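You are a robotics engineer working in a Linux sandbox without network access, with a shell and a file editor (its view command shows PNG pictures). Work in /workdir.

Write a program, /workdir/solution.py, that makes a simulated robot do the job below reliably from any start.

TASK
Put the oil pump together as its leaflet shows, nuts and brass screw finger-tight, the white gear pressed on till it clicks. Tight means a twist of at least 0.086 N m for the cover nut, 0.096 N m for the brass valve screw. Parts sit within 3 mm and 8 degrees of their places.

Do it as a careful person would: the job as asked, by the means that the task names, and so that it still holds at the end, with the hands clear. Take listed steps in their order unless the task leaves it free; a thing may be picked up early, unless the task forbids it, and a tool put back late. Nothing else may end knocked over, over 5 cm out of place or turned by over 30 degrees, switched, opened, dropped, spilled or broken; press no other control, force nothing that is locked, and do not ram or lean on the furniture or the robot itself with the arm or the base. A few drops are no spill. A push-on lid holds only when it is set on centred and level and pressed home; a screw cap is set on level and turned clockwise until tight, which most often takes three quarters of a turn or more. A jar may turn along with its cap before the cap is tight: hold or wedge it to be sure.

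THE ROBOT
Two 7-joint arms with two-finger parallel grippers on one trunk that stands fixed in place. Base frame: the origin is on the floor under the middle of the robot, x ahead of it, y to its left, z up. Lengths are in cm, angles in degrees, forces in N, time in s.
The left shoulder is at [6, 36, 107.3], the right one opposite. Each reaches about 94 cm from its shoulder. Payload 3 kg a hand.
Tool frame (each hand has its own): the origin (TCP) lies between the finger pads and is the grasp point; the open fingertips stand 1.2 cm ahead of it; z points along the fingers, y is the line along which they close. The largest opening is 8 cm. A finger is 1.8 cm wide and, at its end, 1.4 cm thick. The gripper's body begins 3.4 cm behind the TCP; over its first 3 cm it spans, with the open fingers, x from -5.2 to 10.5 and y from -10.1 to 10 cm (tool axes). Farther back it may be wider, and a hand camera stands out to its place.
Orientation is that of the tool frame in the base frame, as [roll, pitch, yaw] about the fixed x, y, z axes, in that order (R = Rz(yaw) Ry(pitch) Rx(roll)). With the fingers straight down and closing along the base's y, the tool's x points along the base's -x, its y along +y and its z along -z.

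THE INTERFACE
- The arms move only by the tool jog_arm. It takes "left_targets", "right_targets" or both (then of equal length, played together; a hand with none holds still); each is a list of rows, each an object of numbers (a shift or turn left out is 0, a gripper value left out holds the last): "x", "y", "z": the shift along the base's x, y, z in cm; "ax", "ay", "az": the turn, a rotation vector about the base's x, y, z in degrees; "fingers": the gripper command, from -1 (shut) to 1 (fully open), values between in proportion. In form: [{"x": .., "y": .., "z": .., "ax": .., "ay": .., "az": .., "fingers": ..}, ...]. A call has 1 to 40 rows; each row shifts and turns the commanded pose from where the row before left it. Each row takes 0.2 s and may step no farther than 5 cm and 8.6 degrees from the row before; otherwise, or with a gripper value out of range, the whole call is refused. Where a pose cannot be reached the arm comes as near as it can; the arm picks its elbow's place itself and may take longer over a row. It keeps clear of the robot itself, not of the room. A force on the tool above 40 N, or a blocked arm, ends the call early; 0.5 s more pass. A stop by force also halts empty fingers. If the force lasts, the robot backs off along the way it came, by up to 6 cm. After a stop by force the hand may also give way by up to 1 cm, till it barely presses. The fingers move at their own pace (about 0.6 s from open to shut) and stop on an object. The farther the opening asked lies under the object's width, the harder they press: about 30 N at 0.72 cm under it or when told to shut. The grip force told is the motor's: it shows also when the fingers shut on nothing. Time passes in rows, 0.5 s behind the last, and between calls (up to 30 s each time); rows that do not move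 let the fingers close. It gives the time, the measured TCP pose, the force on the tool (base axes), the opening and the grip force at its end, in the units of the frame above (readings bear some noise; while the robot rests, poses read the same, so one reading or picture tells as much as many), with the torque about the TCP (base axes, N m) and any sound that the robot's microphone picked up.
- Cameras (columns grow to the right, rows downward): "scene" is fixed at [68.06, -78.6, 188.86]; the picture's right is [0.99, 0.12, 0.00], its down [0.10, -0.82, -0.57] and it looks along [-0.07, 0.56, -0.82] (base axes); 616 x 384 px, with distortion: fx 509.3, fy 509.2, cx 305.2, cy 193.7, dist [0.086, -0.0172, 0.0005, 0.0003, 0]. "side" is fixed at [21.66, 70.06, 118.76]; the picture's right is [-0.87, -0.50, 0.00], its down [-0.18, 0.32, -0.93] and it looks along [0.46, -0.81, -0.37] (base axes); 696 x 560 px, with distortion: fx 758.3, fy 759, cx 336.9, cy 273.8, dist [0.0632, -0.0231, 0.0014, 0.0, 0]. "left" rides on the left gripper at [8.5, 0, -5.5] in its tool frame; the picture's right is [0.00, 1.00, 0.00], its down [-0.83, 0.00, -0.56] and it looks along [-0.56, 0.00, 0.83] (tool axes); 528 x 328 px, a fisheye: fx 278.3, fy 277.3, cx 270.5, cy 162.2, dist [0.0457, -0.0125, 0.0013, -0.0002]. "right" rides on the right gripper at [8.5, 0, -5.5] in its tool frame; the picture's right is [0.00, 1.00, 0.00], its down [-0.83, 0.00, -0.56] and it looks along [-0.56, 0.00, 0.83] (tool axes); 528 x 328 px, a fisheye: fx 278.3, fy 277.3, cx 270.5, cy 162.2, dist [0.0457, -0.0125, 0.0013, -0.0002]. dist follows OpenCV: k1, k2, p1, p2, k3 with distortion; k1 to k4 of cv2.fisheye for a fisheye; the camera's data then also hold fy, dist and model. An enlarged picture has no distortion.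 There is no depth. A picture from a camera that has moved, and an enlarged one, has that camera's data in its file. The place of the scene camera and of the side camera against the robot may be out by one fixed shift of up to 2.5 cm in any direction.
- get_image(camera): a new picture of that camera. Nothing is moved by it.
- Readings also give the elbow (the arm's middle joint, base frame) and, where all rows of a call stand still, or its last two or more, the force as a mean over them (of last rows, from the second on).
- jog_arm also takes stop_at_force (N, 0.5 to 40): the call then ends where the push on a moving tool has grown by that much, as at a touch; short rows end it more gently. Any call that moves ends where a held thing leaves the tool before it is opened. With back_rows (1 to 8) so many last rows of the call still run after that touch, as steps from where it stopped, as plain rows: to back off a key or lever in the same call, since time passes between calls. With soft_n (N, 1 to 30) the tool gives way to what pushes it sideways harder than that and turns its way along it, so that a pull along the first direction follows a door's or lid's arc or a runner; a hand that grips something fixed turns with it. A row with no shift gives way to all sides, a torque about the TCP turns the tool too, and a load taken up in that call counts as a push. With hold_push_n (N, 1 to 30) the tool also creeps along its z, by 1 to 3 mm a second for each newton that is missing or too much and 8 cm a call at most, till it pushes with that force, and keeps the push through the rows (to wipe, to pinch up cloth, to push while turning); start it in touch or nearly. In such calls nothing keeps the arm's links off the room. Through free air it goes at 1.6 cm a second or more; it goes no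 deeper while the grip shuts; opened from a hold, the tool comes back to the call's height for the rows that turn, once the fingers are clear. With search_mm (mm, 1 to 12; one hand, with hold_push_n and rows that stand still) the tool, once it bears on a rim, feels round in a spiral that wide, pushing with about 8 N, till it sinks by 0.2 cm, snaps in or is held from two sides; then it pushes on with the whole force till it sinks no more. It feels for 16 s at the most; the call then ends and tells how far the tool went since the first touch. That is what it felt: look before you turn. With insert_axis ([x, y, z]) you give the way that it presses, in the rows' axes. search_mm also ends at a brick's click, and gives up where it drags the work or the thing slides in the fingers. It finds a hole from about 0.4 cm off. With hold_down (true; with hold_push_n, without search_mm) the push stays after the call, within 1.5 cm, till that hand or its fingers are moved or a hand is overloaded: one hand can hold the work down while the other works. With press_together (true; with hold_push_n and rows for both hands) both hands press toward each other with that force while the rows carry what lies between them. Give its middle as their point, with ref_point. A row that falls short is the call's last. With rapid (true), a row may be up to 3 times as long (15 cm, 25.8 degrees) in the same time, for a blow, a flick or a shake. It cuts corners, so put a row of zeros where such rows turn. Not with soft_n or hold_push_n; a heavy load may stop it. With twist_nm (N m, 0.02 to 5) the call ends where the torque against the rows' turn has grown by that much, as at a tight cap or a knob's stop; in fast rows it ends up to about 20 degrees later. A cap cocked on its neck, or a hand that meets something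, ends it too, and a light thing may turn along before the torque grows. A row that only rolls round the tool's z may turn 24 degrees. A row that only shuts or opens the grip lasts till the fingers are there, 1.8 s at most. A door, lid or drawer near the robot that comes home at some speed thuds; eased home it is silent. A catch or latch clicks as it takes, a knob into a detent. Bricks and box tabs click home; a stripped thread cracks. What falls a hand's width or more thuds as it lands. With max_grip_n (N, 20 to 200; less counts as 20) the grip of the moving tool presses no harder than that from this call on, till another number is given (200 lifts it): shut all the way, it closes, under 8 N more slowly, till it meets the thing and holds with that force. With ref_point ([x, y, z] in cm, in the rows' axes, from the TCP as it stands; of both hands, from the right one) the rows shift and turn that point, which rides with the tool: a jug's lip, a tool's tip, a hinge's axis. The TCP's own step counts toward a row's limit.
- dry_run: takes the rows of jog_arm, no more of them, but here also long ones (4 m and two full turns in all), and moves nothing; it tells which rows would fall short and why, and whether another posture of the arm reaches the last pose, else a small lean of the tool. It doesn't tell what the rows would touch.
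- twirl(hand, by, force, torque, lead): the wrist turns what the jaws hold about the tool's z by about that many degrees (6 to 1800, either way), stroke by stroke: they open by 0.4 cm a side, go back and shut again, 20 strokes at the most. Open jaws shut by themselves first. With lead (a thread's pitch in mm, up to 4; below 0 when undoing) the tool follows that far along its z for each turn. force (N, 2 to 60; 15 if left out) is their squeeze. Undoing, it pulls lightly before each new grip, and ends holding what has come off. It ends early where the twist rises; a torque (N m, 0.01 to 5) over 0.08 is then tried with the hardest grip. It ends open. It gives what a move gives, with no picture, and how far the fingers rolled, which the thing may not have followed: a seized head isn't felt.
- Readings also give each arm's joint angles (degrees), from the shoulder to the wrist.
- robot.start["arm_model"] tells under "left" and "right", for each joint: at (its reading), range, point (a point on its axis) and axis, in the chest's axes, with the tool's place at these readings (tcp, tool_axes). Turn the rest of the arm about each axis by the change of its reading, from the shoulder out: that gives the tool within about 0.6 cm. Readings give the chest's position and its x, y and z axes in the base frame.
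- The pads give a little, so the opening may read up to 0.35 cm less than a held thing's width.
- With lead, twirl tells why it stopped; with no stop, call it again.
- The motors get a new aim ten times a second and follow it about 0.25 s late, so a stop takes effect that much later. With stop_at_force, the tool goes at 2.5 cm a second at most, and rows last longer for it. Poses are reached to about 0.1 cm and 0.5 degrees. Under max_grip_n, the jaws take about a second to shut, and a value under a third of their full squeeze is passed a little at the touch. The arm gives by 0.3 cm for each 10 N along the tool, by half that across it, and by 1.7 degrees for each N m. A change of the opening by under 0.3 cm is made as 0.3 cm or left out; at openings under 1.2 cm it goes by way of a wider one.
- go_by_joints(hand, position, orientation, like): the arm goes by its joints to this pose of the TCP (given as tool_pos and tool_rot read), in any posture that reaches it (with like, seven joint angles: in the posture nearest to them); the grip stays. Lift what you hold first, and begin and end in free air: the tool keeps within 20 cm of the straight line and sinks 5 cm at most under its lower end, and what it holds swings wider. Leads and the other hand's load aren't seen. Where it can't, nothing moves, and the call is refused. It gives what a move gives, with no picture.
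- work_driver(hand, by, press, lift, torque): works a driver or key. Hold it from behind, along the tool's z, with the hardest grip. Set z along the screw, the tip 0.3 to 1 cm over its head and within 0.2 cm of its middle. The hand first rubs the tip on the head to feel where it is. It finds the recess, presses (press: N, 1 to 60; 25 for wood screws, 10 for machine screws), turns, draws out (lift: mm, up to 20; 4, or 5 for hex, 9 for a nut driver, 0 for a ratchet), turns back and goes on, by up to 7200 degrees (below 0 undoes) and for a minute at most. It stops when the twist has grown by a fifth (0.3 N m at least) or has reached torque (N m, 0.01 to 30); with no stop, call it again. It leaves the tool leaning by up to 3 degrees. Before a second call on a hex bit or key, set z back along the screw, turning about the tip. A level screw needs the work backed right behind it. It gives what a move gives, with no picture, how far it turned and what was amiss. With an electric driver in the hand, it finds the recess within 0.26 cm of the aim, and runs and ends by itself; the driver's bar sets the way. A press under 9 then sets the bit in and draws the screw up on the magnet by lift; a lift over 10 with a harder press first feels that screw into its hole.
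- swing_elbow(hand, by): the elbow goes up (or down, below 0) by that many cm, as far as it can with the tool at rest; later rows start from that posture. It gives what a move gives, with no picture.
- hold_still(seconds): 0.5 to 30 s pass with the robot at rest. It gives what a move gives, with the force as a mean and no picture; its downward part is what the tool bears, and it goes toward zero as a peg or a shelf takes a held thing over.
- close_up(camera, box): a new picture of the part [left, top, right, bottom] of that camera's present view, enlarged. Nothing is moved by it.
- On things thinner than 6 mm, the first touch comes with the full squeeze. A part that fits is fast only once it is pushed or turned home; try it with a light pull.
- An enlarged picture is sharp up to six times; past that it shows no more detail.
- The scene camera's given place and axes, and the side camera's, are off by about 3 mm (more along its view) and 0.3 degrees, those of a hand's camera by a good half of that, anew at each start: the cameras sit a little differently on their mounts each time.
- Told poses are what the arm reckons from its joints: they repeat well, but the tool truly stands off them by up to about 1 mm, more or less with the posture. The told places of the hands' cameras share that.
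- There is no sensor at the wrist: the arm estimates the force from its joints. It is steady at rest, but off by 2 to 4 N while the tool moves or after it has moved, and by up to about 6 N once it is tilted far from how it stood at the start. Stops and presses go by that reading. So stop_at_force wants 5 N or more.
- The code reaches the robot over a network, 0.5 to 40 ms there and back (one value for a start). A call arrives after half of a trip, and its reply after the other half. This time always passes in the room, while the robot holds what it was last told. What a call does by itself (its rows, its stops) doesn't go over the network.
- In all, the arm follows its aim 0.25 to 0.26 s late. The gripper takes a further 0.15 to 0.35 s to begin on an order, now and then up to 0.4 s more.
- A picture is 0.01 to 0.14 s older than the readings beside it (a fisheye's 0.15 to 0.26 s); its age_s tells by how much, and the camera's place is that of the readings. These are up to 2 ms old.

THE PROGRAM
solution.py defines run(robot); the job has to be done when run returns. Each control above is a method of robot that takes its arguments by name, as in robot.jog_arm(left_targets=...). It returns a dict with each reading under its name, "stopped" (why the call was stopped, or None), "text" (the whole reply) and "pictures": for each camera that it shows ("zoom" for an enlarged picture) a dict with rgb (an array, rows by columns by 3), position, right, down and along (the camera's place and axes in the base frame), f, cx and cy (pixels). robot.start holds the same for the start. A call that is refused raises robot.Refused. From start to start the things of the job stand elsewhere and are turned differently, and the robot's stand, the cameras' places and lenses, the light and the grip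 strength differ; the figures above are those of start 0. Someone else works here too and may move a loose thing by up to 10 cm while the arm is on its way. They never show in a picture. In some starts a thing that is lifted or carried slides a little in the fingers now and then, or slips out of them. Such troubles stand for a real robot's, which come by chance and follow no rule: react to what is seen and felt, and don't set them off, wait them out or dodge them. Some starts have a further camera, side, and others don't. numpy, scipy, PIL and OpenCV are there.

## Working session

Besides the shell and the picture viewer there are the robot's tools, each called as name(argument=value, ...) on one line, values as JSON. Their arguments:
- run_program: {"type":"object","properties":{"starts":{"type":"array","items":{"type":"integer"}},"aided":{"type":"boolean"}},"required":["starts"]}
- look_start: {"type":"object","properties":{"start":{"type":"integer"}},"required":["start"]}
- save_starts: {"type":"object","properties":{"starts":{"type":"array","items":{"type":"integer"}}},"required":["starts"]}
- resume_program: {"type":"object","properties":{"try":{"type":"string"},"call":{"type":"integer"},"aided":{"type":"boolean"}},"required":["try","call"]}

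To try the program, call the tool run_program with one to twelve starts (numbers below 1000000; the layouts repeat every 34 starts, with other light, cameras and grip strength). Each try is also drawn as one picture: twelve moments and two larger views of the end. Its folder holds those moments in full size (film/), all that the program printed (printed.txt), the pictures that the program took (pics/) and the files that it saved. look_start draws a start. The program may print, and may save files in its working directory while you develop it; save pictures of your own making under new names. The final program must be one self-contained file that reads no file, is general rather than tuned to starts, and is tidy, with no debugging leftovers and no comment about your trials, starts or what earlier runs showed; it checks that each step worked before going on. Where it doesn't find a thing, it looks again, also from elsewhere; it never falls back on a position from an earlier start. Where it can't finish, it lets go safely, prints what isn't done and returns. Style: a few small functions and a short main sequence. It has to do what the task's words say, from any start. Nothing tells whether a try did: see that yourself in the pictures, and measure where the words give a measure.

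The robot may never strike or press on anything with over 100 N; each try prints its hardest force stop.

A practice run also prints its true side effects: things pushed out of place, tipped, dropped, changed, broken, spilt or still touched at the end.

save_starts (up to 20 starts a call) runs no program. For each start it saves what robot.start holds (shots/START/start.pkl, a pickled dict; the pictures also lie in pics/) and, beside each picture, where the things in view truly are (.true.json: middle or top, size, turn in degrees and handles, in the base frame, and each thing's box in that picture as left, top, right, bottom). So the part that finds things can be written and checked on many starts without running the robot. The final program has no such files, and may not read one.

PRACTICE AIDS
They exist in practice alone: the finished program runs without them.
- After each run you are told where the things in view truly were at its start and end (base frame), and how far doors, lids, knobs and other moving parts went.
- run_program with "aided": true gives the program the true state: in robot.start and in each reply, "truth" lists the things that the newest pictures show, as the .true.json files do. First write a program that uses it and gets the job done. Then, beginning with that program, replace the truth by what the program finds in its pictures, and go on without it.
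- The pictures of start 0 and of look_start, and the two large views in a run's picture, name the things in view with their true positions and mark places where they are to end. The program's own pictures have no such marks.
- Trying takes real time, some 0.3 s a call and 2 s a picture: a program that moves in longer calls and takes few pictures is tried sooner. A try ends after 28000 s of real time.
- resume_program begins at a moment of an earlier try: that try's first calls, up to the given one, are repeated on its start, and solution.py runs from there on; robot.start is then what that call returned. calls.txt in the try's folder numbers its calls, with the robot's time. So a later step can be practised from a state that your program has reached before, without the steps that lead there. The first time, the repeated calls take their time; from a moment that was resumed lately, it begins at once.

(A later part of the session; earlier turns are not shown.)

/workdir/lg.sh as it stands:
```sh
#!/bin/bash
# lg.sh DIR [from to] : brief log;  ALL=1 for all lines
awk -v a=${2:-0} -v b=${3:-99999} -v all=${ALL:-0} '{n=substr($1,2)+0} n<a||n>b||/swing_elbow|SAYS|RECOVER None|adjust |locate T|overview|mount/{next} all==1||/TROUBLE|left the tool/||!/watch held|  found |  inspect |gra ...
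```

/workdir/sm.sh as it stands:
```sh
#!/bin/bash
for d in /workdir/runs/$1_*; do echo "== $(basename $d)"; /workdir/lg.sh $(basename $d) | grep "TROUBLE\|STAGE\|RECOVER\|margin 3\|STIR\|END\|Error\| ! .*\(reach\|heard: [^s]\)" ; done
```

run_program(starts=[58,102,104,105,106,107,108,109])

```text
start 58: the program ran to its end; ended at 1353 s after 754 calls; force stops 0; side effects: none; picture: runs/032_start58/film.png
truly, at the start (base frame, cm): outer rotor middle [60.8, 11.1, 75.9], turned -114.0 degrees; inner rotor middle [56.0, -3.7, 75.9], turned 166.0 degrees; pump shaft middle [67.0, 21.5, 78.3], turned -90.0 degrees; pump cover middle [62.7, -18.1, 76.0], turned -105.0 degrees; relief plunger middle [72.6, 27.1, 74.6], turned 163.0 degrees; blue relief spring middle [56.5, 16.8, 76.1], turned -67.0 degrees; cover nut middle [68.5, -27.8, 75.7], turned 103.0 degrees; cover nut middle [50.8, -16.5, 74.5], turned 6.0 degrees; white drive gear middle [55.9, -38.5, 75.3], turned -175.0 degrees; brass valve screw middle [69.8, 8.5, 76.1], turned 13.0 degrees; oil pump body middle [65.7, -5.0, 78.2], turned -90.0 degrees; oil pump leaflet middle [83.1, -5.0, 87.3], turned -90.0 degrees
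truly, at the end (base frame, cm): outer rotor middle [65.9, -4.1, 78.5], turned -91.0 degrees; inner rotor middle [65.9, -4.4, 78.5], turned 179.0 degrees; pump shaft middle [65.9, -4.4, 79.5], turned -96.0 degrees; pump cover middle [65.9, -4.4, 80.0], turned -90.0 degrees; relief plunger middle [65.9, -9.4, 77.5], turned 169.0 degrees; blue relief spring middle [65.9, -9.4, 79.3], turned -18.0 degrees; cover nut middle [69.5, -4.4, 80.6], turned 104.0 degrees; cover nut middle [62.3, -4.3, 80.6], turned -7.0 degrees; white drive gear middle [65.9, -4.4, 81.9], turned -131.0 degrees; brass valve screw middle [65.8, -9.4, 81.4], turned -50.0 degrees; bucket tappet middle [44.5, -62.5, 75.1], turned -90.0 degrees; bucket tappet middle [38.7, -62.5, 75.1], turned -90.0 degrees; red exhaust camshaft middle [51.8, -66.5, 77.4], turned -90.0 degrees; blue inlet camshaft middle [60.2, -66.5, 77.4], turned -90.0 degrees; camshaft rest middle [56.0, -67.3, 75.5], turned -90.0 degrees
The oil pump is assembled.

start 102: the program ran to its end; ended at 1288 s after 682 calls; force stops 0; side effects: none; picture: runs/032_start102/film.png
truly, at the start (base frame, cm): outer rotor middle [62.7, -18.0, 75.9], turned -109.0 degrees; inner rotor middle [74.9, 28.8, 74.7], turned -81.0 degrees; pump shaft middle [77.0, 21.5, 78.3], turned -90.0 degrees; pump cover middle [74.5, -23.8, 76.0], turned 123.0 degrees; relief plunger middle [76.7, 6.2, 76.1], turned -119.0 degrees; blue relief spring middle [77.8, 14.0, 76.1], turned 37.0 degrees; cover nut middle [66.6, -9.0, 75.7], turned 40.0 degrees; cover nut middle [83.7, -35.7, 74.8], turned 64.0 degrees; white drive gear middle [63.2, -32.1, 75.9], turned -116.0 degrees; brass valve screw middle [65.6, 12.1,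 76.1], turned -55.0 degrees; bucket tappet middle [54.5, -62.5, 75.1], turned -90.0 degrees; bucket tappet middle [48.7, -62.5, 75.1], turned -90.0 degrees; red exhaust camshaft middle [61.8, -66.5, 77.4], turned -90.0 degrees; oil pump body middle [75.7, -5.0, 78.2], turned -90.0 degrees; blue inlet camshaft middle [70.2, -66.5, 77.4], turned -90.0 degrees; camshaft rest middle [66.0, -67.3, 75.5], turned -90.0 degrees
truly, at the end (base frame, cm): outer rotor middle [75.6, -4.2, 78.5], turned -89.0 degrees; inner rotor middle [75.6, -4.4, 78.5], turned 1.0 degrees; pump shaft middle [75.6, -4.4, 79.5], turned -87.0 degrees; pump cover middle [75.6, -4.4, 80.0], turned 91.0 degrees; relief plunger middle [75.6, -9.4, 77.5], turned -142.0 degrees; blue relief spring middle [75.7, -9.4, 79.3], turned -13.0 degrees; cover nut middle [72.0, -4.4, 80.6], turned -12.0 degrees; cover nut middle [79.2, -4.4, 80.6], turned 179.0 degrees; white drive gear middle [75.6, -4.4, 81.9], turned -119.0 degrees; brass valve screw middle [75.7, -9.4, 81.4], turned -109.0 degrees; bucket tappet middle [48.7, -62.5, 75.1], turned -90.0 degrees; bucket tappet middle [54.5, -62.5, 75.1], turned -90.0 degrees; red exhaust camshaft middle [61.8, -66.5, 77.4], turned -90.0 degrees; blue inlet camshaft middle [70.2, -66.5, 77.4], turned -90.0 degrees; camshaft rest middle [66.0, -67.3, 75.5], turned -90.0 degrees
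The oil pump is assembled.

start 104: the program ran to its end; ended at 1320 s after 672 calls; force stops 0; side effects: none; picture: runs/032_start104/film.png
truly, at the start (base frame, cm): outer rotor middle [75.5, 19.5, 75.9], turned -176.0 degrees; inner rotor middle [69.4, 9.7, 75.9], turned 161.0 degrees; pump shaft middle [82.0, 31.5, 78.3], turned -90.0 degrees; pump cover middle [75.5, -15.0, 76.0], turned -143.0 degrees; relief plunger middle [84.1, 22.2, 76.1], turned -174.0 degrees; blue relief spring middle [68.2, 21.7, 76.1], turned 107.0 degrees; cover nut middle [78.7, -23.9, 75.7], turned -67.0 degrees; cover nut middle [76.3, -33.2, 74.5], turned -123.0 degrees; white drive gear middle [68.9, -3.9, 75.9], turned -107.0 degrees; brass valve screw middle [91.8, 31.6, 74.9], turned -22.0 degrees; oil pump body middle [80.7, 5.0, 78.2], turned -90.0 degrees
truly, at the end (base frame, cm): outer rotor middle [78.3, 6.7, 78.5], turned 120.0 degrees; inner rotor middle [78.3, 6.5, 78.5], turned 84.0 degrees; pump shaft middle [78.3, 6.5, 79.5], turned -94.0 degrees; pump cover middle [78.3, 6.5, 80.0], turned -95.0 degrees; relief plunger middle [77.8, 1.5, 77.5], turned 131.0 degrees; blue relief spring middle [77.8, 1.5, 79.3], turned 53.0 degrees; cover nut middle [74.7, 6.8, 80.6], turned -24.0 degrees; cover nut middle [81.8, 6.1, 80.6], turned -113.0 degrees; white drive gear middle [78.3, 6.5, 81.9], turned -111.0 degrees; brass valve screw middle [77.8, 1.5, 81.4], turned -55.0 degrees; bucket tappet middle [53.7, -52.5, 75.1], turned -90.0 degrees; bucket tappet middle [59.5, -52.5, 75.1], turned -90.0 degrees; red exhaust camshaft middle [66.8, -56.5, 77.4], turned -90.0 degrees; camshaft rest middle [71.0, -57.3, 75.5], turned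 -90.0 degrees; blue inlet camshaft middle [75.2, -56.5, 77.4], turned -90.0 degrees
The oil pump is assembled.

start 105: the program ran to its end; ended at 1205 s after 669 calls; force stops 0; side effects: none; picture: runs/032_start105/film.png
truly, at the start (base frame, cm): outer rotor middle [86.6, 17.6, 74.7], turned -44.0 degrees; inner rotor middle [71.5, 15.2, 75.9], turned 47.0 degrees; pump shaft middle [77.0, 16.5, 78.3], turned -90.0 degrees; pump cover middle [73.9, -22.8, 76.0], turned 71.0 degrees; relief plunger middle [61.7, -7.6, 74.9], turned 85.0 degrees; blue relief spring middle [66.1, 9.7, 76.1], turned -38.0 degrees; cover nut middle [63.2, -43.6, 74.5], turned 53.0 degrees; cover nut middle [81.2, -42.4, 74.5], turned -121.0 degrees; white drive gear middle [70.8, -34.5, 75.9], turned 132.0 degrees; brass valve screw middle [71.4, 9.6, 76.1], turned -59.0 degrees; oil pump body middle [75.7, -10.0, 78.2], turned -90.0 degrees
truly, at the end (base frame, cm): outer rotor middle [75.8, -9.0, 78.5], turned -19.0 degrees; inner rotor middle [75.8, -9.2, 78.5], turned -1.0 degrees; pump shaft middle [75.7, -9.2, 79.5], turned -90.0 degrees; pump cover middle [75.7, -9.2, 80.0], turned 88.0 degrees; relief plunger middle [75.6, -14.2, 77.5], turned 133.0 degrees; blue relief spring middle [75.6, -14.2, 79.3], turned 24.0 degrees; cover nut middle [72.1, -9.1, 80.6], turned -4.0 degrees; cover nut middle [79.3, -9.3, 80.6], turned 116.0 degrees; white drive gear middle [75.7, -9.2, 81.9], turned 131.0 degrees; brass valve screw middle [75.6, -14.2, 81.4], turned 19.0 degrees; bucket tappet middle [48.7, -67.5, 75.1], turned -90.0 degrees; bucket tappet middle [54.5, -67.5, 75.1], turned -90.0 degrees; red exhaust camshaft middle [61.8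, -71.5, 77.4], turned -90.0 degrees
The oil pump is assembled.

start 106: the program ran to its end; ended at 1183 s after 640 calls; force stops 0; side effects: none; picture: runs/032_start106/film.png
truly, at the start (base frame, cm): outer rotor middle [66.4, 5.3, 75.9], turned -62.0 degrees; inner rotor middle [59.2, 12.2, 75.9], turned -126.0 degrees; pump shaft middle [72.0, 16.5, 78.3], turned -90.0 degrees; pump cover middle [69.7, -31.2, 76.0], turned -145.0 degrees; relief plunger middle [67.2, 19.6, 76.1], turned -19.0 degrees; blue relief spring middle [78.2, 15.3, 74.9], turned -25.0 degrees; cover nut middle [67.9, -23.2, 75.7], turned -91.0 degrees; cover nut middle [61.8, -37.8, 75.7], turned 151.0 degrees; white drive gear middle [60.2, -9.4, 75.9], turned 24.0 degrees; brass valve screw middle [72.9, 22.4, 74.9], turned -126.0 degrees; oil pump body middle [70.7, -10.0, 78.2], turned -90.0 degrees
truly, at the end (base frame, cm): outer rotor middle [70.6, -8.9, 78.5], turned -92.0 degrees; inner rotor middle [70.6, -9.2, 78.5], turned 178.0 degrees; pump shaft middle [70.6, -9.2, 79.5], turned -93.0 degrees; pump cover middle [70.6, -9.2, 80.0], turned -92.0 degrees; relief plunger middle [70.4, -14.1, 77.5], turned -67.0 degrees; blue relief spring middle [70.4, -14.2, 79.3], turned -78.0 degrees; cover nut middle [67.0, -9.1, 80.6], turned -135.0 degrees; cover nut middle [74.1, -9.3, 80.6], turned 177.0 degrees; white drive gear middle [70.6, -9.2, 81.9], turned 21.0 degrees; brass valve screw middle [70.4, -14.2, 81.4], turned -62.0 degrees; bucket tappet middle [43.7, -67.5, 75.1], turned -90.0 degrees; bucket tappet middle [49.5, -67.5, 75.1], turned -90.0 degrees; red exhaust camshaft middle [56.8, -71.5, 77.4], turned -90.0 degrees;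 blue inlet camshaft middle [65.2, -71.5, 77.4], turned -90.0 degrees
The oil pump is assembled.

start 107: the program ran to its end; ended at 1145 s after 633 calls; force stops 0; side effects: none; picture: runs/032_start107/film.png
truly, at the start (base frame, cm): outer rotor middle [65.4, 5.0, 75.9], turned -56.0 degrees; inner rotor middle [74.5, 3.8, 75.9], turned -107.0 degrees; pump shaft middle [72.0, 11.5, 78.3], turned -90.0 degrees; pump cover middle [66.2, -30.9, 76.0], turned 76.0 degrees; relief plunger middle [56.7, -5.8, 74.9], turned 133.0 degrees; blue relief spring middle [68.8, 11.6, 76.1], turned 46.0 degrees; cover nut middle [84.0, -43.6, 74.5], turned 115.0 degrees; cover nut middle [58.1, -41.9, 75.7], turned 5.0 degrees; white drive gear middle [66.7, -43.0, 75.9], turned 168.0 degrees; brass valve screw middle [62.2, -9.8, 76.1], turned 79.0 degrees; oil pump body middle [70.7, -15.0, 78.2], turned -90.0 degrees
truly, at the end (base frame, cm): outer rotor middle [71.0, -14.1, 78.5], turned -90.0 degrees; inner rotor middle [71.0, -14.4, 78.5], turned -90.0 degrees; pump shaft middle [71.0, -14.4, 79.5], turned -89.0 degrees; pump cover middle [71.0, -14.4, 80.0], turned 91.0 degrees; relief plunger middle [71.0, -19.4, 77.5], turned -174.0 degrees; blue relief spring middle [71.0, -19.4, 79.3], turned 97.0 degrees; cover nut middle [74.6, -14.4, 80.6], turned 43.0 degrees; cover nut middle [67.4, -14.4, 80.6], turned -17.0 degrees; white drive gear middle [71.0, -14.4, 81.9], turned 165.0 degrees; brass valve screw middle [71.0, -19.4, 81.4], turned -159.0 degrees; bucket tappet middle [43.7, -72.5, 75.1], turned -90.0 degrees; bucket tappet middle [49.5, -72.5, 75.1], turned -90.0 degrees; red exhaust camshaft middle [56.8, -76.5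, 77.4], turned -90.0 degrees
The oil pump is assembled.

start 108: the program ran to its end; ended at 1161 s after 629 calls; force stops 0; side effects: none; picture: runs/032_start108/film.png
truly, at the start (base frame, cm): outer rotor middle [68.1, 14.1, 75.9], turned -161.0 degrees; inner rotor middle [59.1, 12.1, 75.9], turned -78.0 degrees; pump shaft middle [72.0, 21.5, 78.3], turned -90.0 degrees; pump cover middle [67.5, -22.8, 76.0], turned -98.0 degrees; relief plunger middle [69.9, 6.6, 76.1], turned 14.0 degrees; blue relief spring middle [65.1, 19.7, 76.1], turned 149.0 degrees; cover nut middle [69.0, -43.8, 74.5], turned 90.0 degrees; cover nut middle [72.7, -32.8, 75.7], turned -24.0 degrees; white drive gear middle [66.6, -31.3, 75.9], turned -169.0 degrees; brass valve screw middle [59.9, -5.6, 76.1], turned -29.0 degrees; oil pump body middle [70.7, -5.0, 78.2], turned -90.0 degrees
truly, at the end (base frame, cm): outer rotor middle [70.8, -4.3, 78.5], turned -163.0 degrees; inner rotor middle [70.8, -4.5, 78.5], turned 0.0 degrees; pump shaft middle [70.8, -4.5, 79.5], turned -90.0 degrees; pump cover middle [70.8, -4.5, 80.0], turned -90.0 degrees; relief plunger middle [70.8, -9.5, 77.5], turned -76.0 degrees; blue relief spring middle [70.8, -9.5, 79.3], turned 95.0 degrees; cover nut middle [74.4, -4.5, 80.6], turned 49.0 degrees; cover nut middle [67.2, -4.5, 80.6], turned -11.0 degrees; white drive gear middle [70.8, -4.5, 81.9], turned -164.0 degrees; brass valve screw middle [70.8, -9.5, 81.4], turned -50.0 degrees; bucket tappet middle [43.7, -62.5, 75.1], turned -90.0 degrees; bucket tappet middle [49.5, -62.5, 75.1], turned -90.0 degrees; red exhaust camshaft middle [56.8, -66.5, 77.4], turned -90.0 degrees; blue inlet camshaft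 middle [65.2, -66.5, 77.4], turned -90.0 degrees; camshaft rest middle [61.0, -67.3, 75.5], turned -90.0 degrees
The oil pump is assembled.

start 109: the program ran to its end; ended at 1476 s after 780 calls; force stops 0; side effects: none; picture: runs/032_start109/film.png
truly, at the start (base frame, cm): outer rotor middle [75.5, 8.1, 75.9], turned -71.0 degrees; inner rotor middle [88.7, 17.0, 75.1], turned -49.0 degrees; pump shaft middle [82.0, 11.5, 78.3], turned -90.0 degrees; pump cover middle [72.3, -30.7, 76.0], turned -2.0 degrees; relief plunger middle [81.8, 21.5, 74.9], turned 156.0 degrees; blue relief spring middle [80.3, 1.4, 76.1], turned 7.0 degrees; cover nut middle [71.4, -50.5, 74.5], turned 163.0 degrees; cover nut middle [84.2, -25.3, 75.7], turned -112.0 degrees; white drive gear middle [78.9, -40.5, 75.9], turned -102.0 degrees; brass valve screw middle [74.8, -2.7, 76.1], turned 107.0 degrees; oil pump body middle [80.7, -15.0, 78.2], turned -90.0 degrees
truly, at the end (base frame, cm): outer rotor middle [80.7, -14.2, 78.5], turned -165.0 degrees; inner rotor middle [80.7, -14.5, 78.5], turned 87.0 degrees; pump shaft middle [80.6, -14.5, 79.5], turned -94.0 degrees; pump cover middle [80.6, -14.5, 80.0], turned -93.0 degrees; relief plunger middle [80.4, -19.5, 77.5], turned -156.0 degrees; blue relief spring middle [80.4, -19.5, 79.3], turned 7.0 degrees; cover nut middle [84.3, -14.7, 80.6], turned 172.0 degrees; cover nut middle [77.1, -14.3, 80.6], turned -89.0 degrees; white drive gear middle [80.6, -14.5, 81.9], turned -108.0 degrees; brass valve screw middle [80.4, -19.5, 81.4], turned -163.0 degrees; bucket tappet middle [53.7, -72.5, 75.1], turned -90.0 degrees; bucket tappet middle [59.5, -72.5, 75.1], turned -90.0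 degrees
The oil pump is assembled.
```

```bash
cd /workdir; ./sm.sh 032 | cut -c1-200; for d in runs/032_*; do echo -n "$(basename $d): "; grep TIGHT $d/log.txt | sed -E 's/.*TIGHT \[[ ]*([-0-9.]+) +([-0-9.]+) +([0-9.]+) *\] h[-0-9.]+ t0.0 ([0-9]+) ([0-9.]+).*/\3:\5/' | tr '\n' ' '; echo; done; cat runs/032_start109/printed.txt | head; ls runs/032_start109 | grep -v "pkl\|jpg"
```

```text
== 032_start102
#306 t519 plan 49.7 right STAGE t90 w1.7 [ 83.87 -35.99 75.85] y151 l12 > [ 72.41 -24.05 77.18] y0 l15 margin 7
#320 t549 plan 18.8 right STAGE t30 w1.7 [ 72.3 -23.97 76.84] y0 l35 > [ 72.85 -24.54 76.68] y-45 l25 margin 7
#323 t554 plan 20.6 right STAGE t35 w1.7 [ 72.06 -23.74 76.92] y2 l32 > [ 72.6 -24.9 76.65] y-90 l35 margin 7
#543 t980 STIR foot [-0. -5.01 5.57] h-20.3 t0.3 [-1.5, 1.0, 0.6]
#682 t1288 END 320 MB cpu 187
== 032_start104
#672 t1320 END 314 MB cpu 132
== 032_start105
#565 t997 STIR foot [ 0.03 -4.98 6.05] h109.7 t0.0 [-2.3, -1.3, 2.8]
#669 t1205 END 327 MB cpu 136
== 032_start106
#497 t876 STIR foot [ 0.04 -4.98 5.59] h-49.7 t0.2 [-0.9, -1.5, 0.3]
#640 t1183 END 321 MB cpu 124
== 032_start107
#633 t1145 END 320 MB cpu 126
== 032_start108
#629 t1161 END 310 MB cpu 127
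== 032_start109
#90 t118 TROUBLE in put_in the right hand was stopped: stopped in row 11 (right hand): the held thing left the tool
#90 t118 RECOVER outer rotor 0.0
#194 t243 plan 59.6 left STAGE t85 w2.8 [88.9 17.24 76.07] y-137 l23 > [71.82 1.28 77.62] y-135 l15 margin 7
#208 t279 plan 16.3 right STAGE t30 w2.8 [71.39 0.82 76.83] y45 l40 > [ 71.65 -40.03 76.84] y-0 l15 margin 7
#212 t297 plan 13.0 left STAGE t5 w2.3 [70.71 0.13 77.08] y-136 l50 > [70.95 0.64 77.31] y0 l35 margin 7
#607 t1109 plan 3.4 left STAGE t0 w1.2 [81.67 21.39 76.21] y-0 l5 > [71.37 1.1 77.4 ] y0 l5 margin 7
#780 t1476 END 397 MB cpu 296
== 032_start58
#578 t986 plan 20.9 left STAGE t170 w1.2 [72.71 27.61 75.46] y74 l44 > [61.67 14.09 76.79] y-0 l35 margin 7
#754 t1354 END 346 MB cpu 206
032_start102: 4.92:1.4 4.93:1.4 4.91:1.4 4.91:1.38 5.29:2.04 5.33:2.04 
032_start104: 4.92:1.39 4.88:1.39 4.91:1.34 4.92:1.34 5.29:2.0 5.28:2.05 
032_start105: 4.92:1.39 4.92:1.39 4.91:1.34 4.91:1.39 5.3:2.0 5.29:2.04 
032_start106: 4.91:1.4 4.91:1.4 4.91:1.38 4.92:1.38 5.3:1.94 5.32:2.04 
032_start107: 4.91:1.39 4.92:1.39 4.91:1.39 4.94:1.39 5.3:1.95 5.29:2.04 
032_start108: 4.92:1.43 4.91:1.4 4.91:1.4 4.93:1.4 5.29:2.04 5.32:2.04 
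032_start109: 4.93:1.35 4.93:1.36 4.91:1.4 4.93:1.35 5.28:2.08 5.32:2.05 
032_start58: 4.91:1.41 4.91:1.37 4.91:1.41 4.91:1.41 5.29:2.05 5.29:2.05 
The oil pump is assembled.
calls.txt
film
film.png
log.txt
moves.txt
pics
printed.txt
solution.py
```

View /workdir/runs/032_start109/film.png

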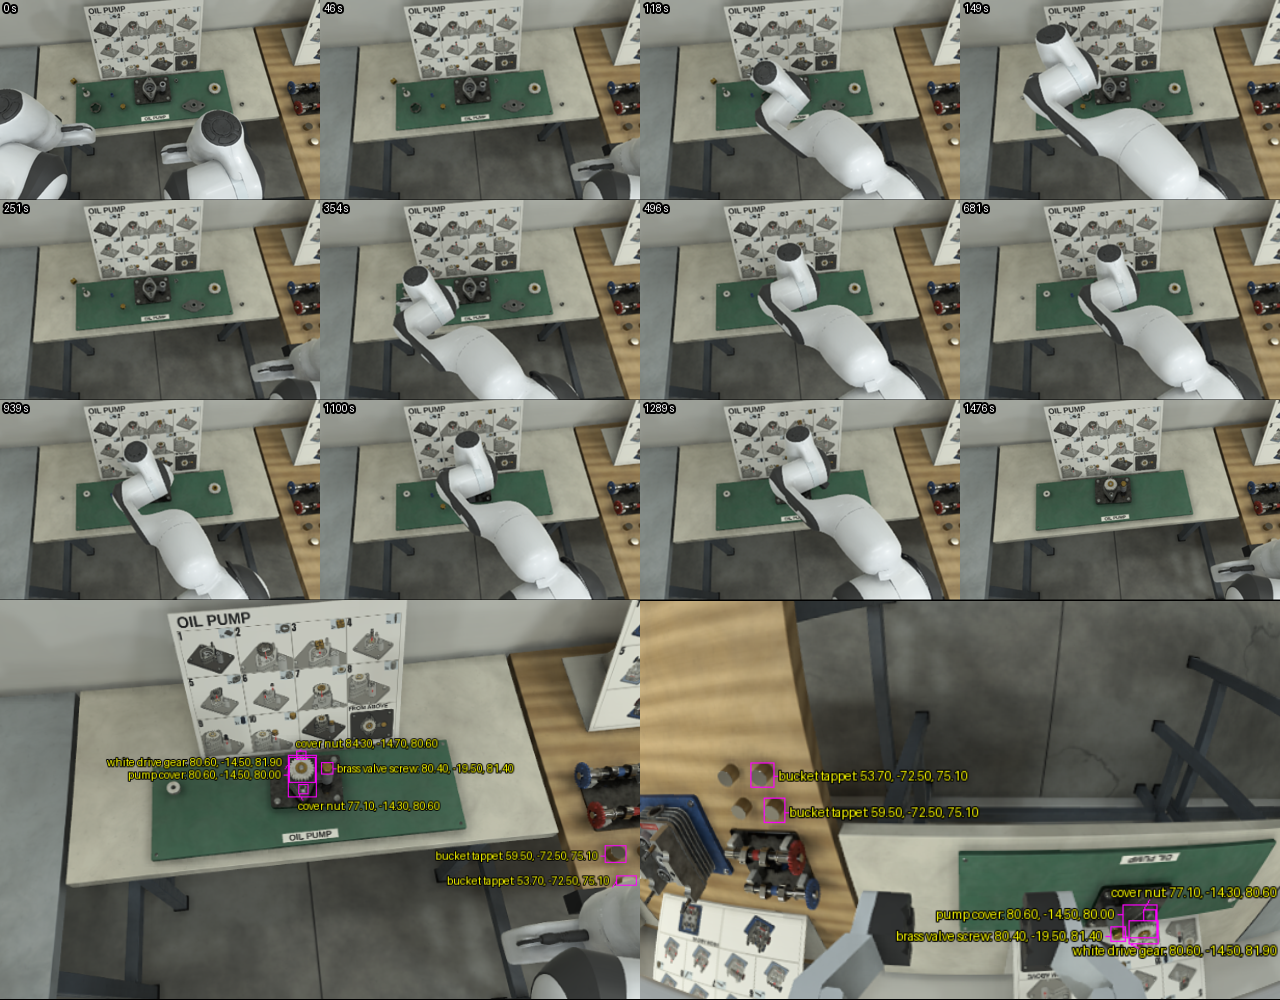

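run_program(starts=[110,111,112,113,114,115,116,117])

```text
start 110: the program ran to its end; ended at 1197 s after 649 calls; force stops 0; side effects: none; picture: runs/033_start110/film.png
truly, at the start (base frame, cm): outer rotor middle [62.7, 19.5, 75.9], turned -42.0 degrees; inner rotor middle [70.8, 28.4, 74.7], turned -102.0 degrees; pump shaft middle [77.0, 21.5, 78.3], turned -90.0 degrees; pump cover middle [65.4, -18.4, 76.0], turned -179.0 degrees; relief plunger middle [67.6, 3.9, 76.1], turned 23.0 degrees; blue relief spring middle [71.8, 7.9, 76.1], turned 13.0 degrees; cover nut middle [68.0, -41.6, 74.5], turned 125.0 degrees; cover nut middle [66.5, -30.3, 75.7], turned 22.0 degrees; white drive gear middle [75.7, -22.6, 75.9], turned -29.0 degrees; brass valve screw middle [81.1, 20.5, 76.1], turned -75.0 degrees; bucket tappet middle [54.5, -62.5, 75.1], turned -90.0 degrees; red exhaust camshaft middle [61.8, -66.5, 77.4], turned -90.0 degrees; bucket tappet middle [48.7, -62.5, 75.1], turned -90.0 degrees; oil pump body middle [75.7, -5.0, 78.2], turned -90.0 degrees; blue inlet camshaft middle [70.2, -66.5, 77.4], turned -90.0 degrees; camshaft rest middle [66.0, -67.3, 75.5], turned -90.0 degrees
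truly, at the end (base frame, cm): outer rotor middle [75.8, -4.2, 78.5], turned -90.0 degrees; inner rotor middle [75.9, -4.4, 78.5], turned -90.0 degrees; pump shaft middle [75.8, -4.4, 79.5], turned -88.0 degrees; pump cover middle [75.8, -4.4, 80.0], turned -89.0 degrees; relief plunger middle [75.8, -9.4, 77.5], turned -28.0 degrees; blue relief spring middle [75.8, -9.4, 79.3], turned 55.0 degrees; cover nut middle [79.4, -4.4, 80.6], turned 115.0 degrees; cover nut middle [72.2, -4.4, 80.6], turned -16.0 degrees; white drive gear middle [75.8, -4.4, 81.9], turned -30.0 degrees; brass valve screw middle [75.8, -9.4, 81.4], turned -61.0 degrees; bucket tappet middle [48.7, -62.5, 75.1], turned -90.0 degrees; bucket tappet middle [54.5, -62.5, 75.1], turned -90.0 degrees; red exhaust camshaft middle [61.8, -66.5, 77.4], turned -90.0 degrees; blue inlet camshaft middle [70.2, -66.5, 77.4], turned -90.0 degrees; camshaft rest middle [66.0, -67.3, 75.5], turned -90.0 degrees
The oil pump is assembled.

start 111: the program ran to its end; ended at 880 s after 689 calls; force stops 0; side effects: none; picture: runs/033_start111/film.png
truly, at the start (base frame, cm): outer rotor middle [58.4, 16.8, 75.9], turned -72.0 degrees; inner rotor middle [63.9, 27.8, 74.7], turned 104.0 degrees; pump shaft middle [72.0, 21.5, 78.3], turned -90.0 degrees; pump cover middle [66.1, -22.3, 76.0], turned -73.0 degrees; relief plunger middle [61.6, 0.6, 76.1], turned 80.0 degrees; blue relief spring middle [74.7, 5.4, 76.1], turned 30.0 degrees; cover nut middle [64.6, -42.4, 74.5], turned 28.0 degrees; cover nut middle [56.1, -7.9, 74.5], turned -47.0 degrees; white drive gear middle [72.2, -31.9, 75.9], turned 155.0 degrees; brass valve screw middle [64.1, 8.1, 76.1], turned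 12.0 degrees; oil pump body middle [70.7, -5.0, 78.2], turned -90.0 degrees; oil pump leaflet middle [88.8, -4.6, 87.3], turned -90.0 degrees; bucket tappet middle [49.5, -62.5, 75.1], turned -90.0 degrees
truly, at the end (base frame, cm): outer rotor middle [70.7, -3.9, 78.5], turned -90.0 degrees; inner rotor middle [70.7, -4.2, 78.5], turned 180.0 degrees; pump shaft middle [70.7, -4.2, 79.5], turned -91.0 degrees; pump cover middle [68.0, -18.1, 76.0], turned 102.0 degrees; relief plunger middle [61.6, 0.6, 76.1], turned 80.0 degrees; blue relief spring middle [74.7, 5.4, 76.1], turned 30.0 degrees; cover nut middle [64.6, -42.4, 74.5], turned 28.0 degrees; cover nut middle [56.1, -7.9, 74.5], turned -47.0 degrees; white drive gear middle [72.2, -31.9, 75.9], turned 155.0 degrees; brass valve screw middle [64.1, 8.1, 76.1], turned 12.0 degrees; bucket tappet middle [43.7, -62.5, 75.1], turned -90.0 degrees; bucket tappet middle [49.5, -62.5, 75.1], turned -90.0 degrees; red exhaust camshaft middle [56.8, -66.5, 77.4], turned -90.0 degrees; blue inlet camshaft middle [65.2, -66.5, 77.4], turned -90.0 degrees; camshaft rest middle [61.0, -67.3, 75.5], turned -90.0 degrees
Not done: cover, cover nut, cover nut, drive gear, relief plunger, relief spring, valve screw

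start 112: the program ran to its end; ended at 1405 s after 838 calls; force stops 0; side effects: none; picture: runs/033_start112/film.png
truly, at the start (base frame, cm): outer rotor middle [77.2, 10.2, 75.9], turned 78.0 degrees; inner rotor middle [83.6, 6.4, 75.9], turned -154.0 degrees; pump shaft middle [82.0, 16.5, 78.3], turned -90.0 degrees; pump cover middle [68.5, -17.5, 76.0], turned -168.0 degrees; relief plunger middle [78.3, 16.7, 76.1], turned 139.0 degrees; blue relief spring middle [77.2, 2.4, 76.1], turned 143.0 degrees; cover nut middle [77.3, -29.5, 75.7], turned -107.0 degrees; cover nut middle [92.5, -37.9, 74.5], turned 91.0 degrees; white drive gear middle [70.5, -27.4, 75.9], turned 104.0 degrees; brass valve screw middle [69.3, 3.0, 76.1], turned -20.0 degrees
truly, at the end (base frame, cm): outer rotor middle [80.7, -9.1, 78.5], turned 52.0 degrees; inner rotor middle [80.7, -9.4, 78.5], turned -92.0 degrees; pump shaft middle [80.7, -9.4, 79.5], turned -93.0 degrees; pump cover middle [80.7, -9.4, 80.0], turned -91.0 degrees; relief plunger middle [80.5, -14.3, 77.5], turned 128.0 degrees; blue relief spring middle [80.5, -14.4, 79.3], turned -144.0 degrees; cover nut middle [77.2, -9.2, 80.6], turned -131.0 degrees; cover nut middle [84.3, -9.5, 80.6], turned -113.0 degrees; white drive gear middle [80.7, -9.4, 81.9], turned 98.0 degrees; brass valve screw middle [80.6, -14.4, 81.4], turned 78.0 degrees; bucket tappet middle [53.7, -67.5, 75.1], turned -90.0 degrees; bucket tappet middle [59.5, -67.5, 75.1], turned -90.0 degrees
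The oil pump is assembled.

start 113: the program ran to its end; ended at 1220 s after 627 calls; force stops 0; side effects: none; picture: runs/033_start113/film.png
truly, at the start (base frame, cm): outer rotor middle [64.6, -8.9, 75.9], turned -43.0 degrees; inner rotor middle [72.5, 22.9, 75.9], turned 154.0 degrees; pump shaft middle [77.0, 21.5, 78.3], turned -90.0 degrees; pump cover middle [70.2, -20.0, 76.0], turned -90.0 degrees; relief plunger middle [77.1, 17.2, 76.1], turned -161.0 degrees; blue relief spring middle [74.3, 9.2, 76.1], turned 130.0 degrees; cover nut middle [61.2, -23.1, 74.5], turned -164.0 degrees; cover nut middle [77.0, -25.4, 75.7], turned -76.0 degrees; white drive gear middle [77.5, -32.4, 75.9], turned -156.0 degrees; brass valve screw middle [83.8, 22.3, 74.9], turned -176.0 degrees; bucket tappet middle [54.5, -62.5, 75.1], turned -90.0 degrees; red exhaust camshaft middle [61.8, -66.5, 77.4], turned -90.0 degrees; bucket tappet middle [48.7, -62.5, 75.1], turned -90.0 degrees; blue inlet camshaft middle [70.2, -66.5, 77.4], turned -90.0 degrees
truly, at the end (base frame, cm): outer rotor middle [75.7, -3.9, 78.5], turned -19.0 degrees; inner rotor middle [75.7, -4.1, 78.5], turned 89.0 degrees; pump shaft middle [75.7, -4.1, 79.5], turned -91.0 degrees; pump cover middle [75.6, -4.1, 80.0], turned -91.0 degrees; relief plunger middle [75.6, -9.1, 77.5], turned 138.0 degrees; blue relief spring middle [75.6, -9.1, 79.3], turned 162.0 degrees; cover nut middle [79.3, -4.2, 80.6], turned 172.0 degrees; cover nut middle [72.1, -4.1, 80.6], turned -70.0 degrees; white drive gear middle [75.7, -4.1, 81.9], turned -156.0 degrees; brass valve screw middle [75.6, -9.1, 81.4], turned 179.0 degrees; bucket tappet middle [48.7, -62.5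, 75.1], turned -90.0 degrees; bucket tappet middle [54.5, -62.5, 75.1], turned -90.0 degrees; red exhaust camshaft middle [61.8, -66.5, 77.4], turned -90.0 degrees; blue inlet camshaft middle [70.2, -66.5, 77.4], turned -90.0 degrees; camshaft rest middle [66.0, -67.3, 75.5], turned -90.0 degrees
The oil pump is assembled.

start 114: the program ran to its end; ended at 1148 s after 647 calls; force stops 0; side effects: none; picture: runs/033_start114/film.png
truly, at the start (base frame, cm): outer rotor middle [76.3, 23.5, 74.7], turned 161.0 degrees; inner rotor middle [73.3, 0.5, 75.9], turned 157.0 degrees; pump shaft middle [72.0, 16.5, 78.3], turned -90.0 degrees; pump cover middle [69.9, -25.5, 76.0], turned -97.0 degrees; relief plunger middle [59.3, 9.9, 76.1], turned 177.0 degrees; blue relief spring middle [59.7, -12.8, 76.1], turned -13.0 degrees; cover nut middle [58.8, -29.2, 75.7], turned 42.0 degrees; cover nut middle [60.7, -19.1, 75.7], turned -111.0 degrees; white drive gear middle [69.4, -35.4, 75.9], turned -176.0 degrees; brass valve screw middle [64.7, 2.0, 76.1], turned 40.0 degrees; oil pump body middle [70.7, -10.0, 78.2], turned -90.0 degrees; oil pump leaflet middle [88.1, -9.0, 87.3], turned -89.0 degrees
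truly, at the end (base frame, cm): outer rotor middle [70.5, -8.9, 78.5], turned -162.0 degrees; inner rotor middle [70.6, -9.1, 78.5], turned 90.0 degrees; pump shaft middle [70.5, -9.1, 79.5], turned -91.0 degrees; pump cover middle [70.6, -9.1, 80.0], turned -90.0 degrees; relief plunger middle [70.5, -14.1, 77.5], turned 127.0 degrees; blue relief spring middle [70.6, -14.2, 79.3], turned -75.0 degrees; cover nut middle [74.1, -9.2, 80.6], turned 49.0 degrees; cover nut middle [66.9, -9.2, 80.6], turned -123.0 degrees; white drive gear middle [70.5, -9.1, 81.9], turned 180.0 degrees; brass valve screw middle [70.5, -14.2, 81.4], turned 10.0 degrees; bucket tappet middle [43.7, -67.5, 75.1], turned -90.0 degrees; bucket tappet middle [49.5, -67.5, 75.1], turned -90.0 degrees; red exhaust camshaft middle [56.8, -71.5, 77.4], turned -90.0 degrees; blue inlet camshaft middle [65.2, -71.5, 77.4], turned -90.0 degrees
The oil pump is assembled.

start 115: the program ran to its end; ended at 1840 s after 1184 calls; force stops 0; side effects: none; picture: runs/033_start115/film.png
truly, at the start (base frame, cm): outer rotor middle [72.9, 3.6, 75.9], turned 168.0 degrees; inner rotor middle [80.4, 6.6, 75.9], turned 113.0 degrees; pump shaft middle [82.0, 16.5, 78.3], turned -90.0 degrees; pump cover middle [80.6, -27.2, 76.0], turned 86.0 degrees; relief plunger middle [86.4, 1.5, 76.1], turned 39.0 degrees; blue relief spring middle [74.1, 8.7, 76.1], turned 108.0 degrees; cover nut middle [80.4, -36.3, 75.7], turned 6.0 degrees; cover nut middle [72.2, -20.6, 75.7], turned 74.0 degrees; white drive gear middle [72.7, -43.7, 74.7], turned 139.0 degrees; brass valve screw middle [83.2, 1.9, 76.1], turned 97.0 degrees; oil pump body middle [80.7, -10.0, 78.2],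 turned -90.0 degrees; bucket tappet middle [53.7, -67.5, 75.1], turned -90.0 degrees; bucket tappet middle [59.5, -67.5, 75.1], turned -90.0 degrees; oil pump leaflet middle [98.9, -6.3, 87.3], turned -90.0 degrees; red exhaust camshaft middle [66.8, -71.5, 77.4], turned -90.0 degrees
truly, at the end (base frame, cm): outer rotor middle [80.6, -8.8, 78.5], turned -160.0 degrees; inner rotor middle [80.6, -9.0, 78.5], turned 98.0 degrees; pump shaft middle [80.6, -9.1, 79.5], turned -87.0 degrees; pump cover middle [80.6, -9.0, 80.0], turned 90.0 degrees; relief plunger middle [80.6, -14.1, 77.5], turned 30.0 degrees; blue relief spring middle [80.6, -14.0, 79.3], turned 149.0 degrees; cover nut middle [84.2, -9.1, 80.6], turned -3.0 degrees; cover nut middle [77.0, -9.1, 80.6], turned 47.0 degrees; white drive gear middle [80.6, -9.1, 81.9], turned 114.0 degrees; brass valve screw middle [83.3, -0.5, 76.1], turned -22.0 degrees; bucket tappet middle [53.7, -67.5, 75.1], turned -90.0 degrees; bucket tappet middle [59.5, -67.5, 75.1], turned -90.0 degrees
Not done: valve screw

start 116: the program ran to its end; ended at 1249 s after 657 calls; force stops 0; side effects: none; picture: runs/033_start116/film.png
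truly, at the start (base frame, cm): outer rotor middle [79.4, 20.1, 75.3], turned 75.0 degrees; inner rotor middle [69.5, 12.3, 75.9], turned -54.0 degrees; pump shaft middle [72.0, 21.5, 78.3], turned -90.0 degrees; pump cover middle [71.9, -23.3, 76.0], turned 163.0 degrees; relief plunger middle [73.6, 29.9, 74.9], turned -26.0 degrees; blue relief spring middle [78.6, 26.8, 74.9], turned -114.0 degrees; cover nut middle [61.6, -17.3, 75.7], turned -30.0 degrees; cover nut middle [74.3, -31.3, 75.7], turned 70.0 degrees; white drive gear middle [61.9, -37.7, 75.4], turned -103.0 degrees; brass valve screw middle [64.0, 16.6, 76.1], turned 81.0 degrees; oil pump body middle [70.7, -5.0, 78.2], turned -90.0 degrees
truly, at the end (base frame, cm): outer rotor middle [70.7, -4.0, 78.5], turned 51.0 degrees; inner rotor middle [70.7, -4.2, 78.5], turned -93.0 degrees; pump shaft middle [70.6, -4.2, 79.5], turned -93.0 degrees; pump cover middle [70.7, -4.1, 80.0], turned 87.0 degrees; relief plunger middle [70.4, -9.2, 77.5], turned 21.0 degrees; blue relief spring middle [70.4, -9.2, 79.3], turned -167.0 degrees; cover nut middle [67.1, -4.0, 80.6], turned -16.0 degrees; cover nut middle [74.3, -4.4, 80.6], turned 55.0 degrees; white drive gear middle [70.6, -4.2, 81.9], turned -58.0 degrees; brass valve screw middle [70.4, -9.2, 81.4], turned 7.0 degrees; bucket tappet middle [43.7, -62.5, 75.1], turned -90.0 degrees; bucket tappet middle [49.5, -62.5, 75.1], turned -90.0 degrees; red exhaust camshaft middle [56.8, -66.5, 77.4], turned -90.0 degrees; blue inlet camshaft middle [65.2, -66.5, 77.4], turned -90.0 degrees; camshaft rest middle [61.0, -67.3, 75.5], turned -90.0 degrees
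The oil pump is assembled.

start 117: the program ran to its end; ended at 143 s after 85 calls; force stops 0; side effects: none; picture: runs/033_start117/film.png
truly, at the start (base frame, cm): outer rotor middle [75.0, 24.4, 75.9], turned -55.0 degrees; inner rotor middle [83.4, 25.0, 75.9], turned 39.0 degrees; pump shaft middle [82.0, 31.5, 78.3], turned -90.0 degrees; pump cover middle [69.0, 4.0, 76.0], turned -9.0 degrees; relief plunger middle [75.7, 18.1, 76.1], turned 38.0 degrees; blue relief spring middle [78.4, -7.6, 76.1], turned 11.0 degrees; cover nut middle [69.5, -5.8, 75.7], turned -1.0 degrees; cover nut middle [82.7, -11.6, 75.7], turned -115.0 degrees; white drive gear middle [75.6, -14.0, 75.9], turned -167.0 degrees; brass valve screw middle [86.6, 37.7, 74.9], turned 104.0 degrees; oil pump body middle [80.7, 5.0, 78.2], turned -90.0 degrees
truly, at the end (base frame, cm): outer rotor middle [75.0, 24.4, 75.9], turned -55.0 degrees; inner rotor middle [83.4, 25.0, 75.9], turned 39.0 degrees; pump shaft middle [82.0, 31.5, 78.3], turned -90.0 degrees; pump cover middle [69.0, 4.0, 76.0], turned -9.0 degrees; relief plunger middle [75.7, 18.1, 76.1], turned 38.0 degrees; blue relief spring middle [78.4, -7.6, 76.1], turned 11.0 degrees; cover nut middle [69.5, -5.8, 75.7], turned -1.0 degrees; cover nut middle [82.7, -11.6, 75.7], turned -115.0 degrees; white drive gear middle [75.6, -14.0, 75.9], turned -167.0 degrees; brass valve screw middle [86.6, 37.7, 74.9], turned 104.0 degrees; bucket tappet middle [53.7, -52.5, 75.1], turned -90.0 degrees; bucket tappet middle [59.5, -52.5, 75.1], turned -90.0 degrees; red exhaust camshaft middle [66.8, -56.5, 77.4], turned -90.0 degrees; camshaft rest middle [71.0, -57.3, 75.5], turned -90.0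 degrees; blue inlet camshaft middle [75.2, -56.5, 77.4], turned -90.0 degrees
Not done: outer rotor, inner rotor, shaft, cover, cover nut, cover nut, drive gear, relief plunger, relief spring, valve screw
```

```bash
cd /workdir; ./sm.sh 033 | cut -c1-200; grep -h "locate" runs/033_start117/log.txt | head -8 | sed -E 's/ +/ /g'
```

```text
== 033_start110
#178 t240 STIR foot [-3.72 -0.03 5.76] h-20.3 t0.3 [-4.4, -1.3, 0.8]
#649 t1197 END 317 MB cpu 136
== 033_start111
#156 t198 TROUBLE in put_in the right hand was stopped: stopped in row 12 (right hand): the held thing left the tool
#156 t198 RECOVER cover 0.0
#301 t373 TROUBLE in fetch there is no way to take the cover
#372 t465 TROUBLE in fetch there is no way to take the cover
#519 t652 TROUBLE in grasp the fingers did not close on the cover as they should
#595 t730 TROUBLE in fetch there is no way to take the cover
#686 t865 TROUBLE in fetch there is no way to take the cover
#689 t880 END 430 MB cpu 690
== 033_start112
#110 t118 TROUBLE in watch the inner rotor has slipped
#110 t118 RECOVER inner rotor 2.15
#422 t615 TROUBLE in put_in the right hand was stopped: stopped in row 6 (right hand): the held thing left the tool
#422 t615 RECOVER cover nut 0.0
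#838 t1405 END 418 MB cpu 221
== 033_start113
#508 t950 STIR foot [-0.01 -5.07 5.61] h40.0 t0.1 [-3.6, 0.2, 1.7]
#627 t1220 END 328 MB cpu 120
== 033_start114
#647 t1148 END 318 MB cpu 135
== 033_start115
#141 t187 STIR foot [ 0.04 -0.01 2.16] h-0.4 t0.1 [0.3, -1.8, 3.6]
#154 t208 STIR foot [ 0.08 -0.09 2.15] h-0.1 t0.2 [-1.1, -1.1, 5.0]
#167 t230 STIR foot [ 0.01 -0.04 2.15] h-0.1 t0.2 [-2.0, -1.3, 3.9]
#169 t233 TROUBLE in put_in the shaft does not go in
#169 t233 RECOVER shaft 0.88
#599 t1024 TROUBLE in put_in the right hand was stopped: stopped in row 10 (right hand): the held thing left the tool
#599 t1024 RECOVER drive gear 0.71
#755 t1245 TROUBLE in grasp the right hand was stopped: stopped in row 5 (right hand): the held thing left the tool
#755 t1245 RECOVER valve screw 0.82
#878 t1399 TROUBLE in fetch there is no way to take the valve screw
#930 t1486 TROUBLE in fetch there is no way to take the valve screw
#992 t1575 TROUBLE in fetch there is no way to take the valve screw
#1060 t1666 TROUBLE in fetch there is no way to take the valve screw
#1181 t1827 TROUBLE in fetch there is no way to take the valve screw
#1184 t1840 END 411 MB cpu 836
== 033_start116
#657 t1248 END 314 MB cpu 202
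== 033_start117
#85 t143 END 236 MB cpu 27
#14 t15 r14 locate False None None None
#17 t19 r17 locate False None None None
#19 t24 r20 locate False None None None
#22 t30 r24 locate False None None None
#26 t35 r28 locate False None None None
#29 t40 r31 locate False None None None
#31 t45 r35 locate False None None None
#34 t50 r39 locate False None None None
```

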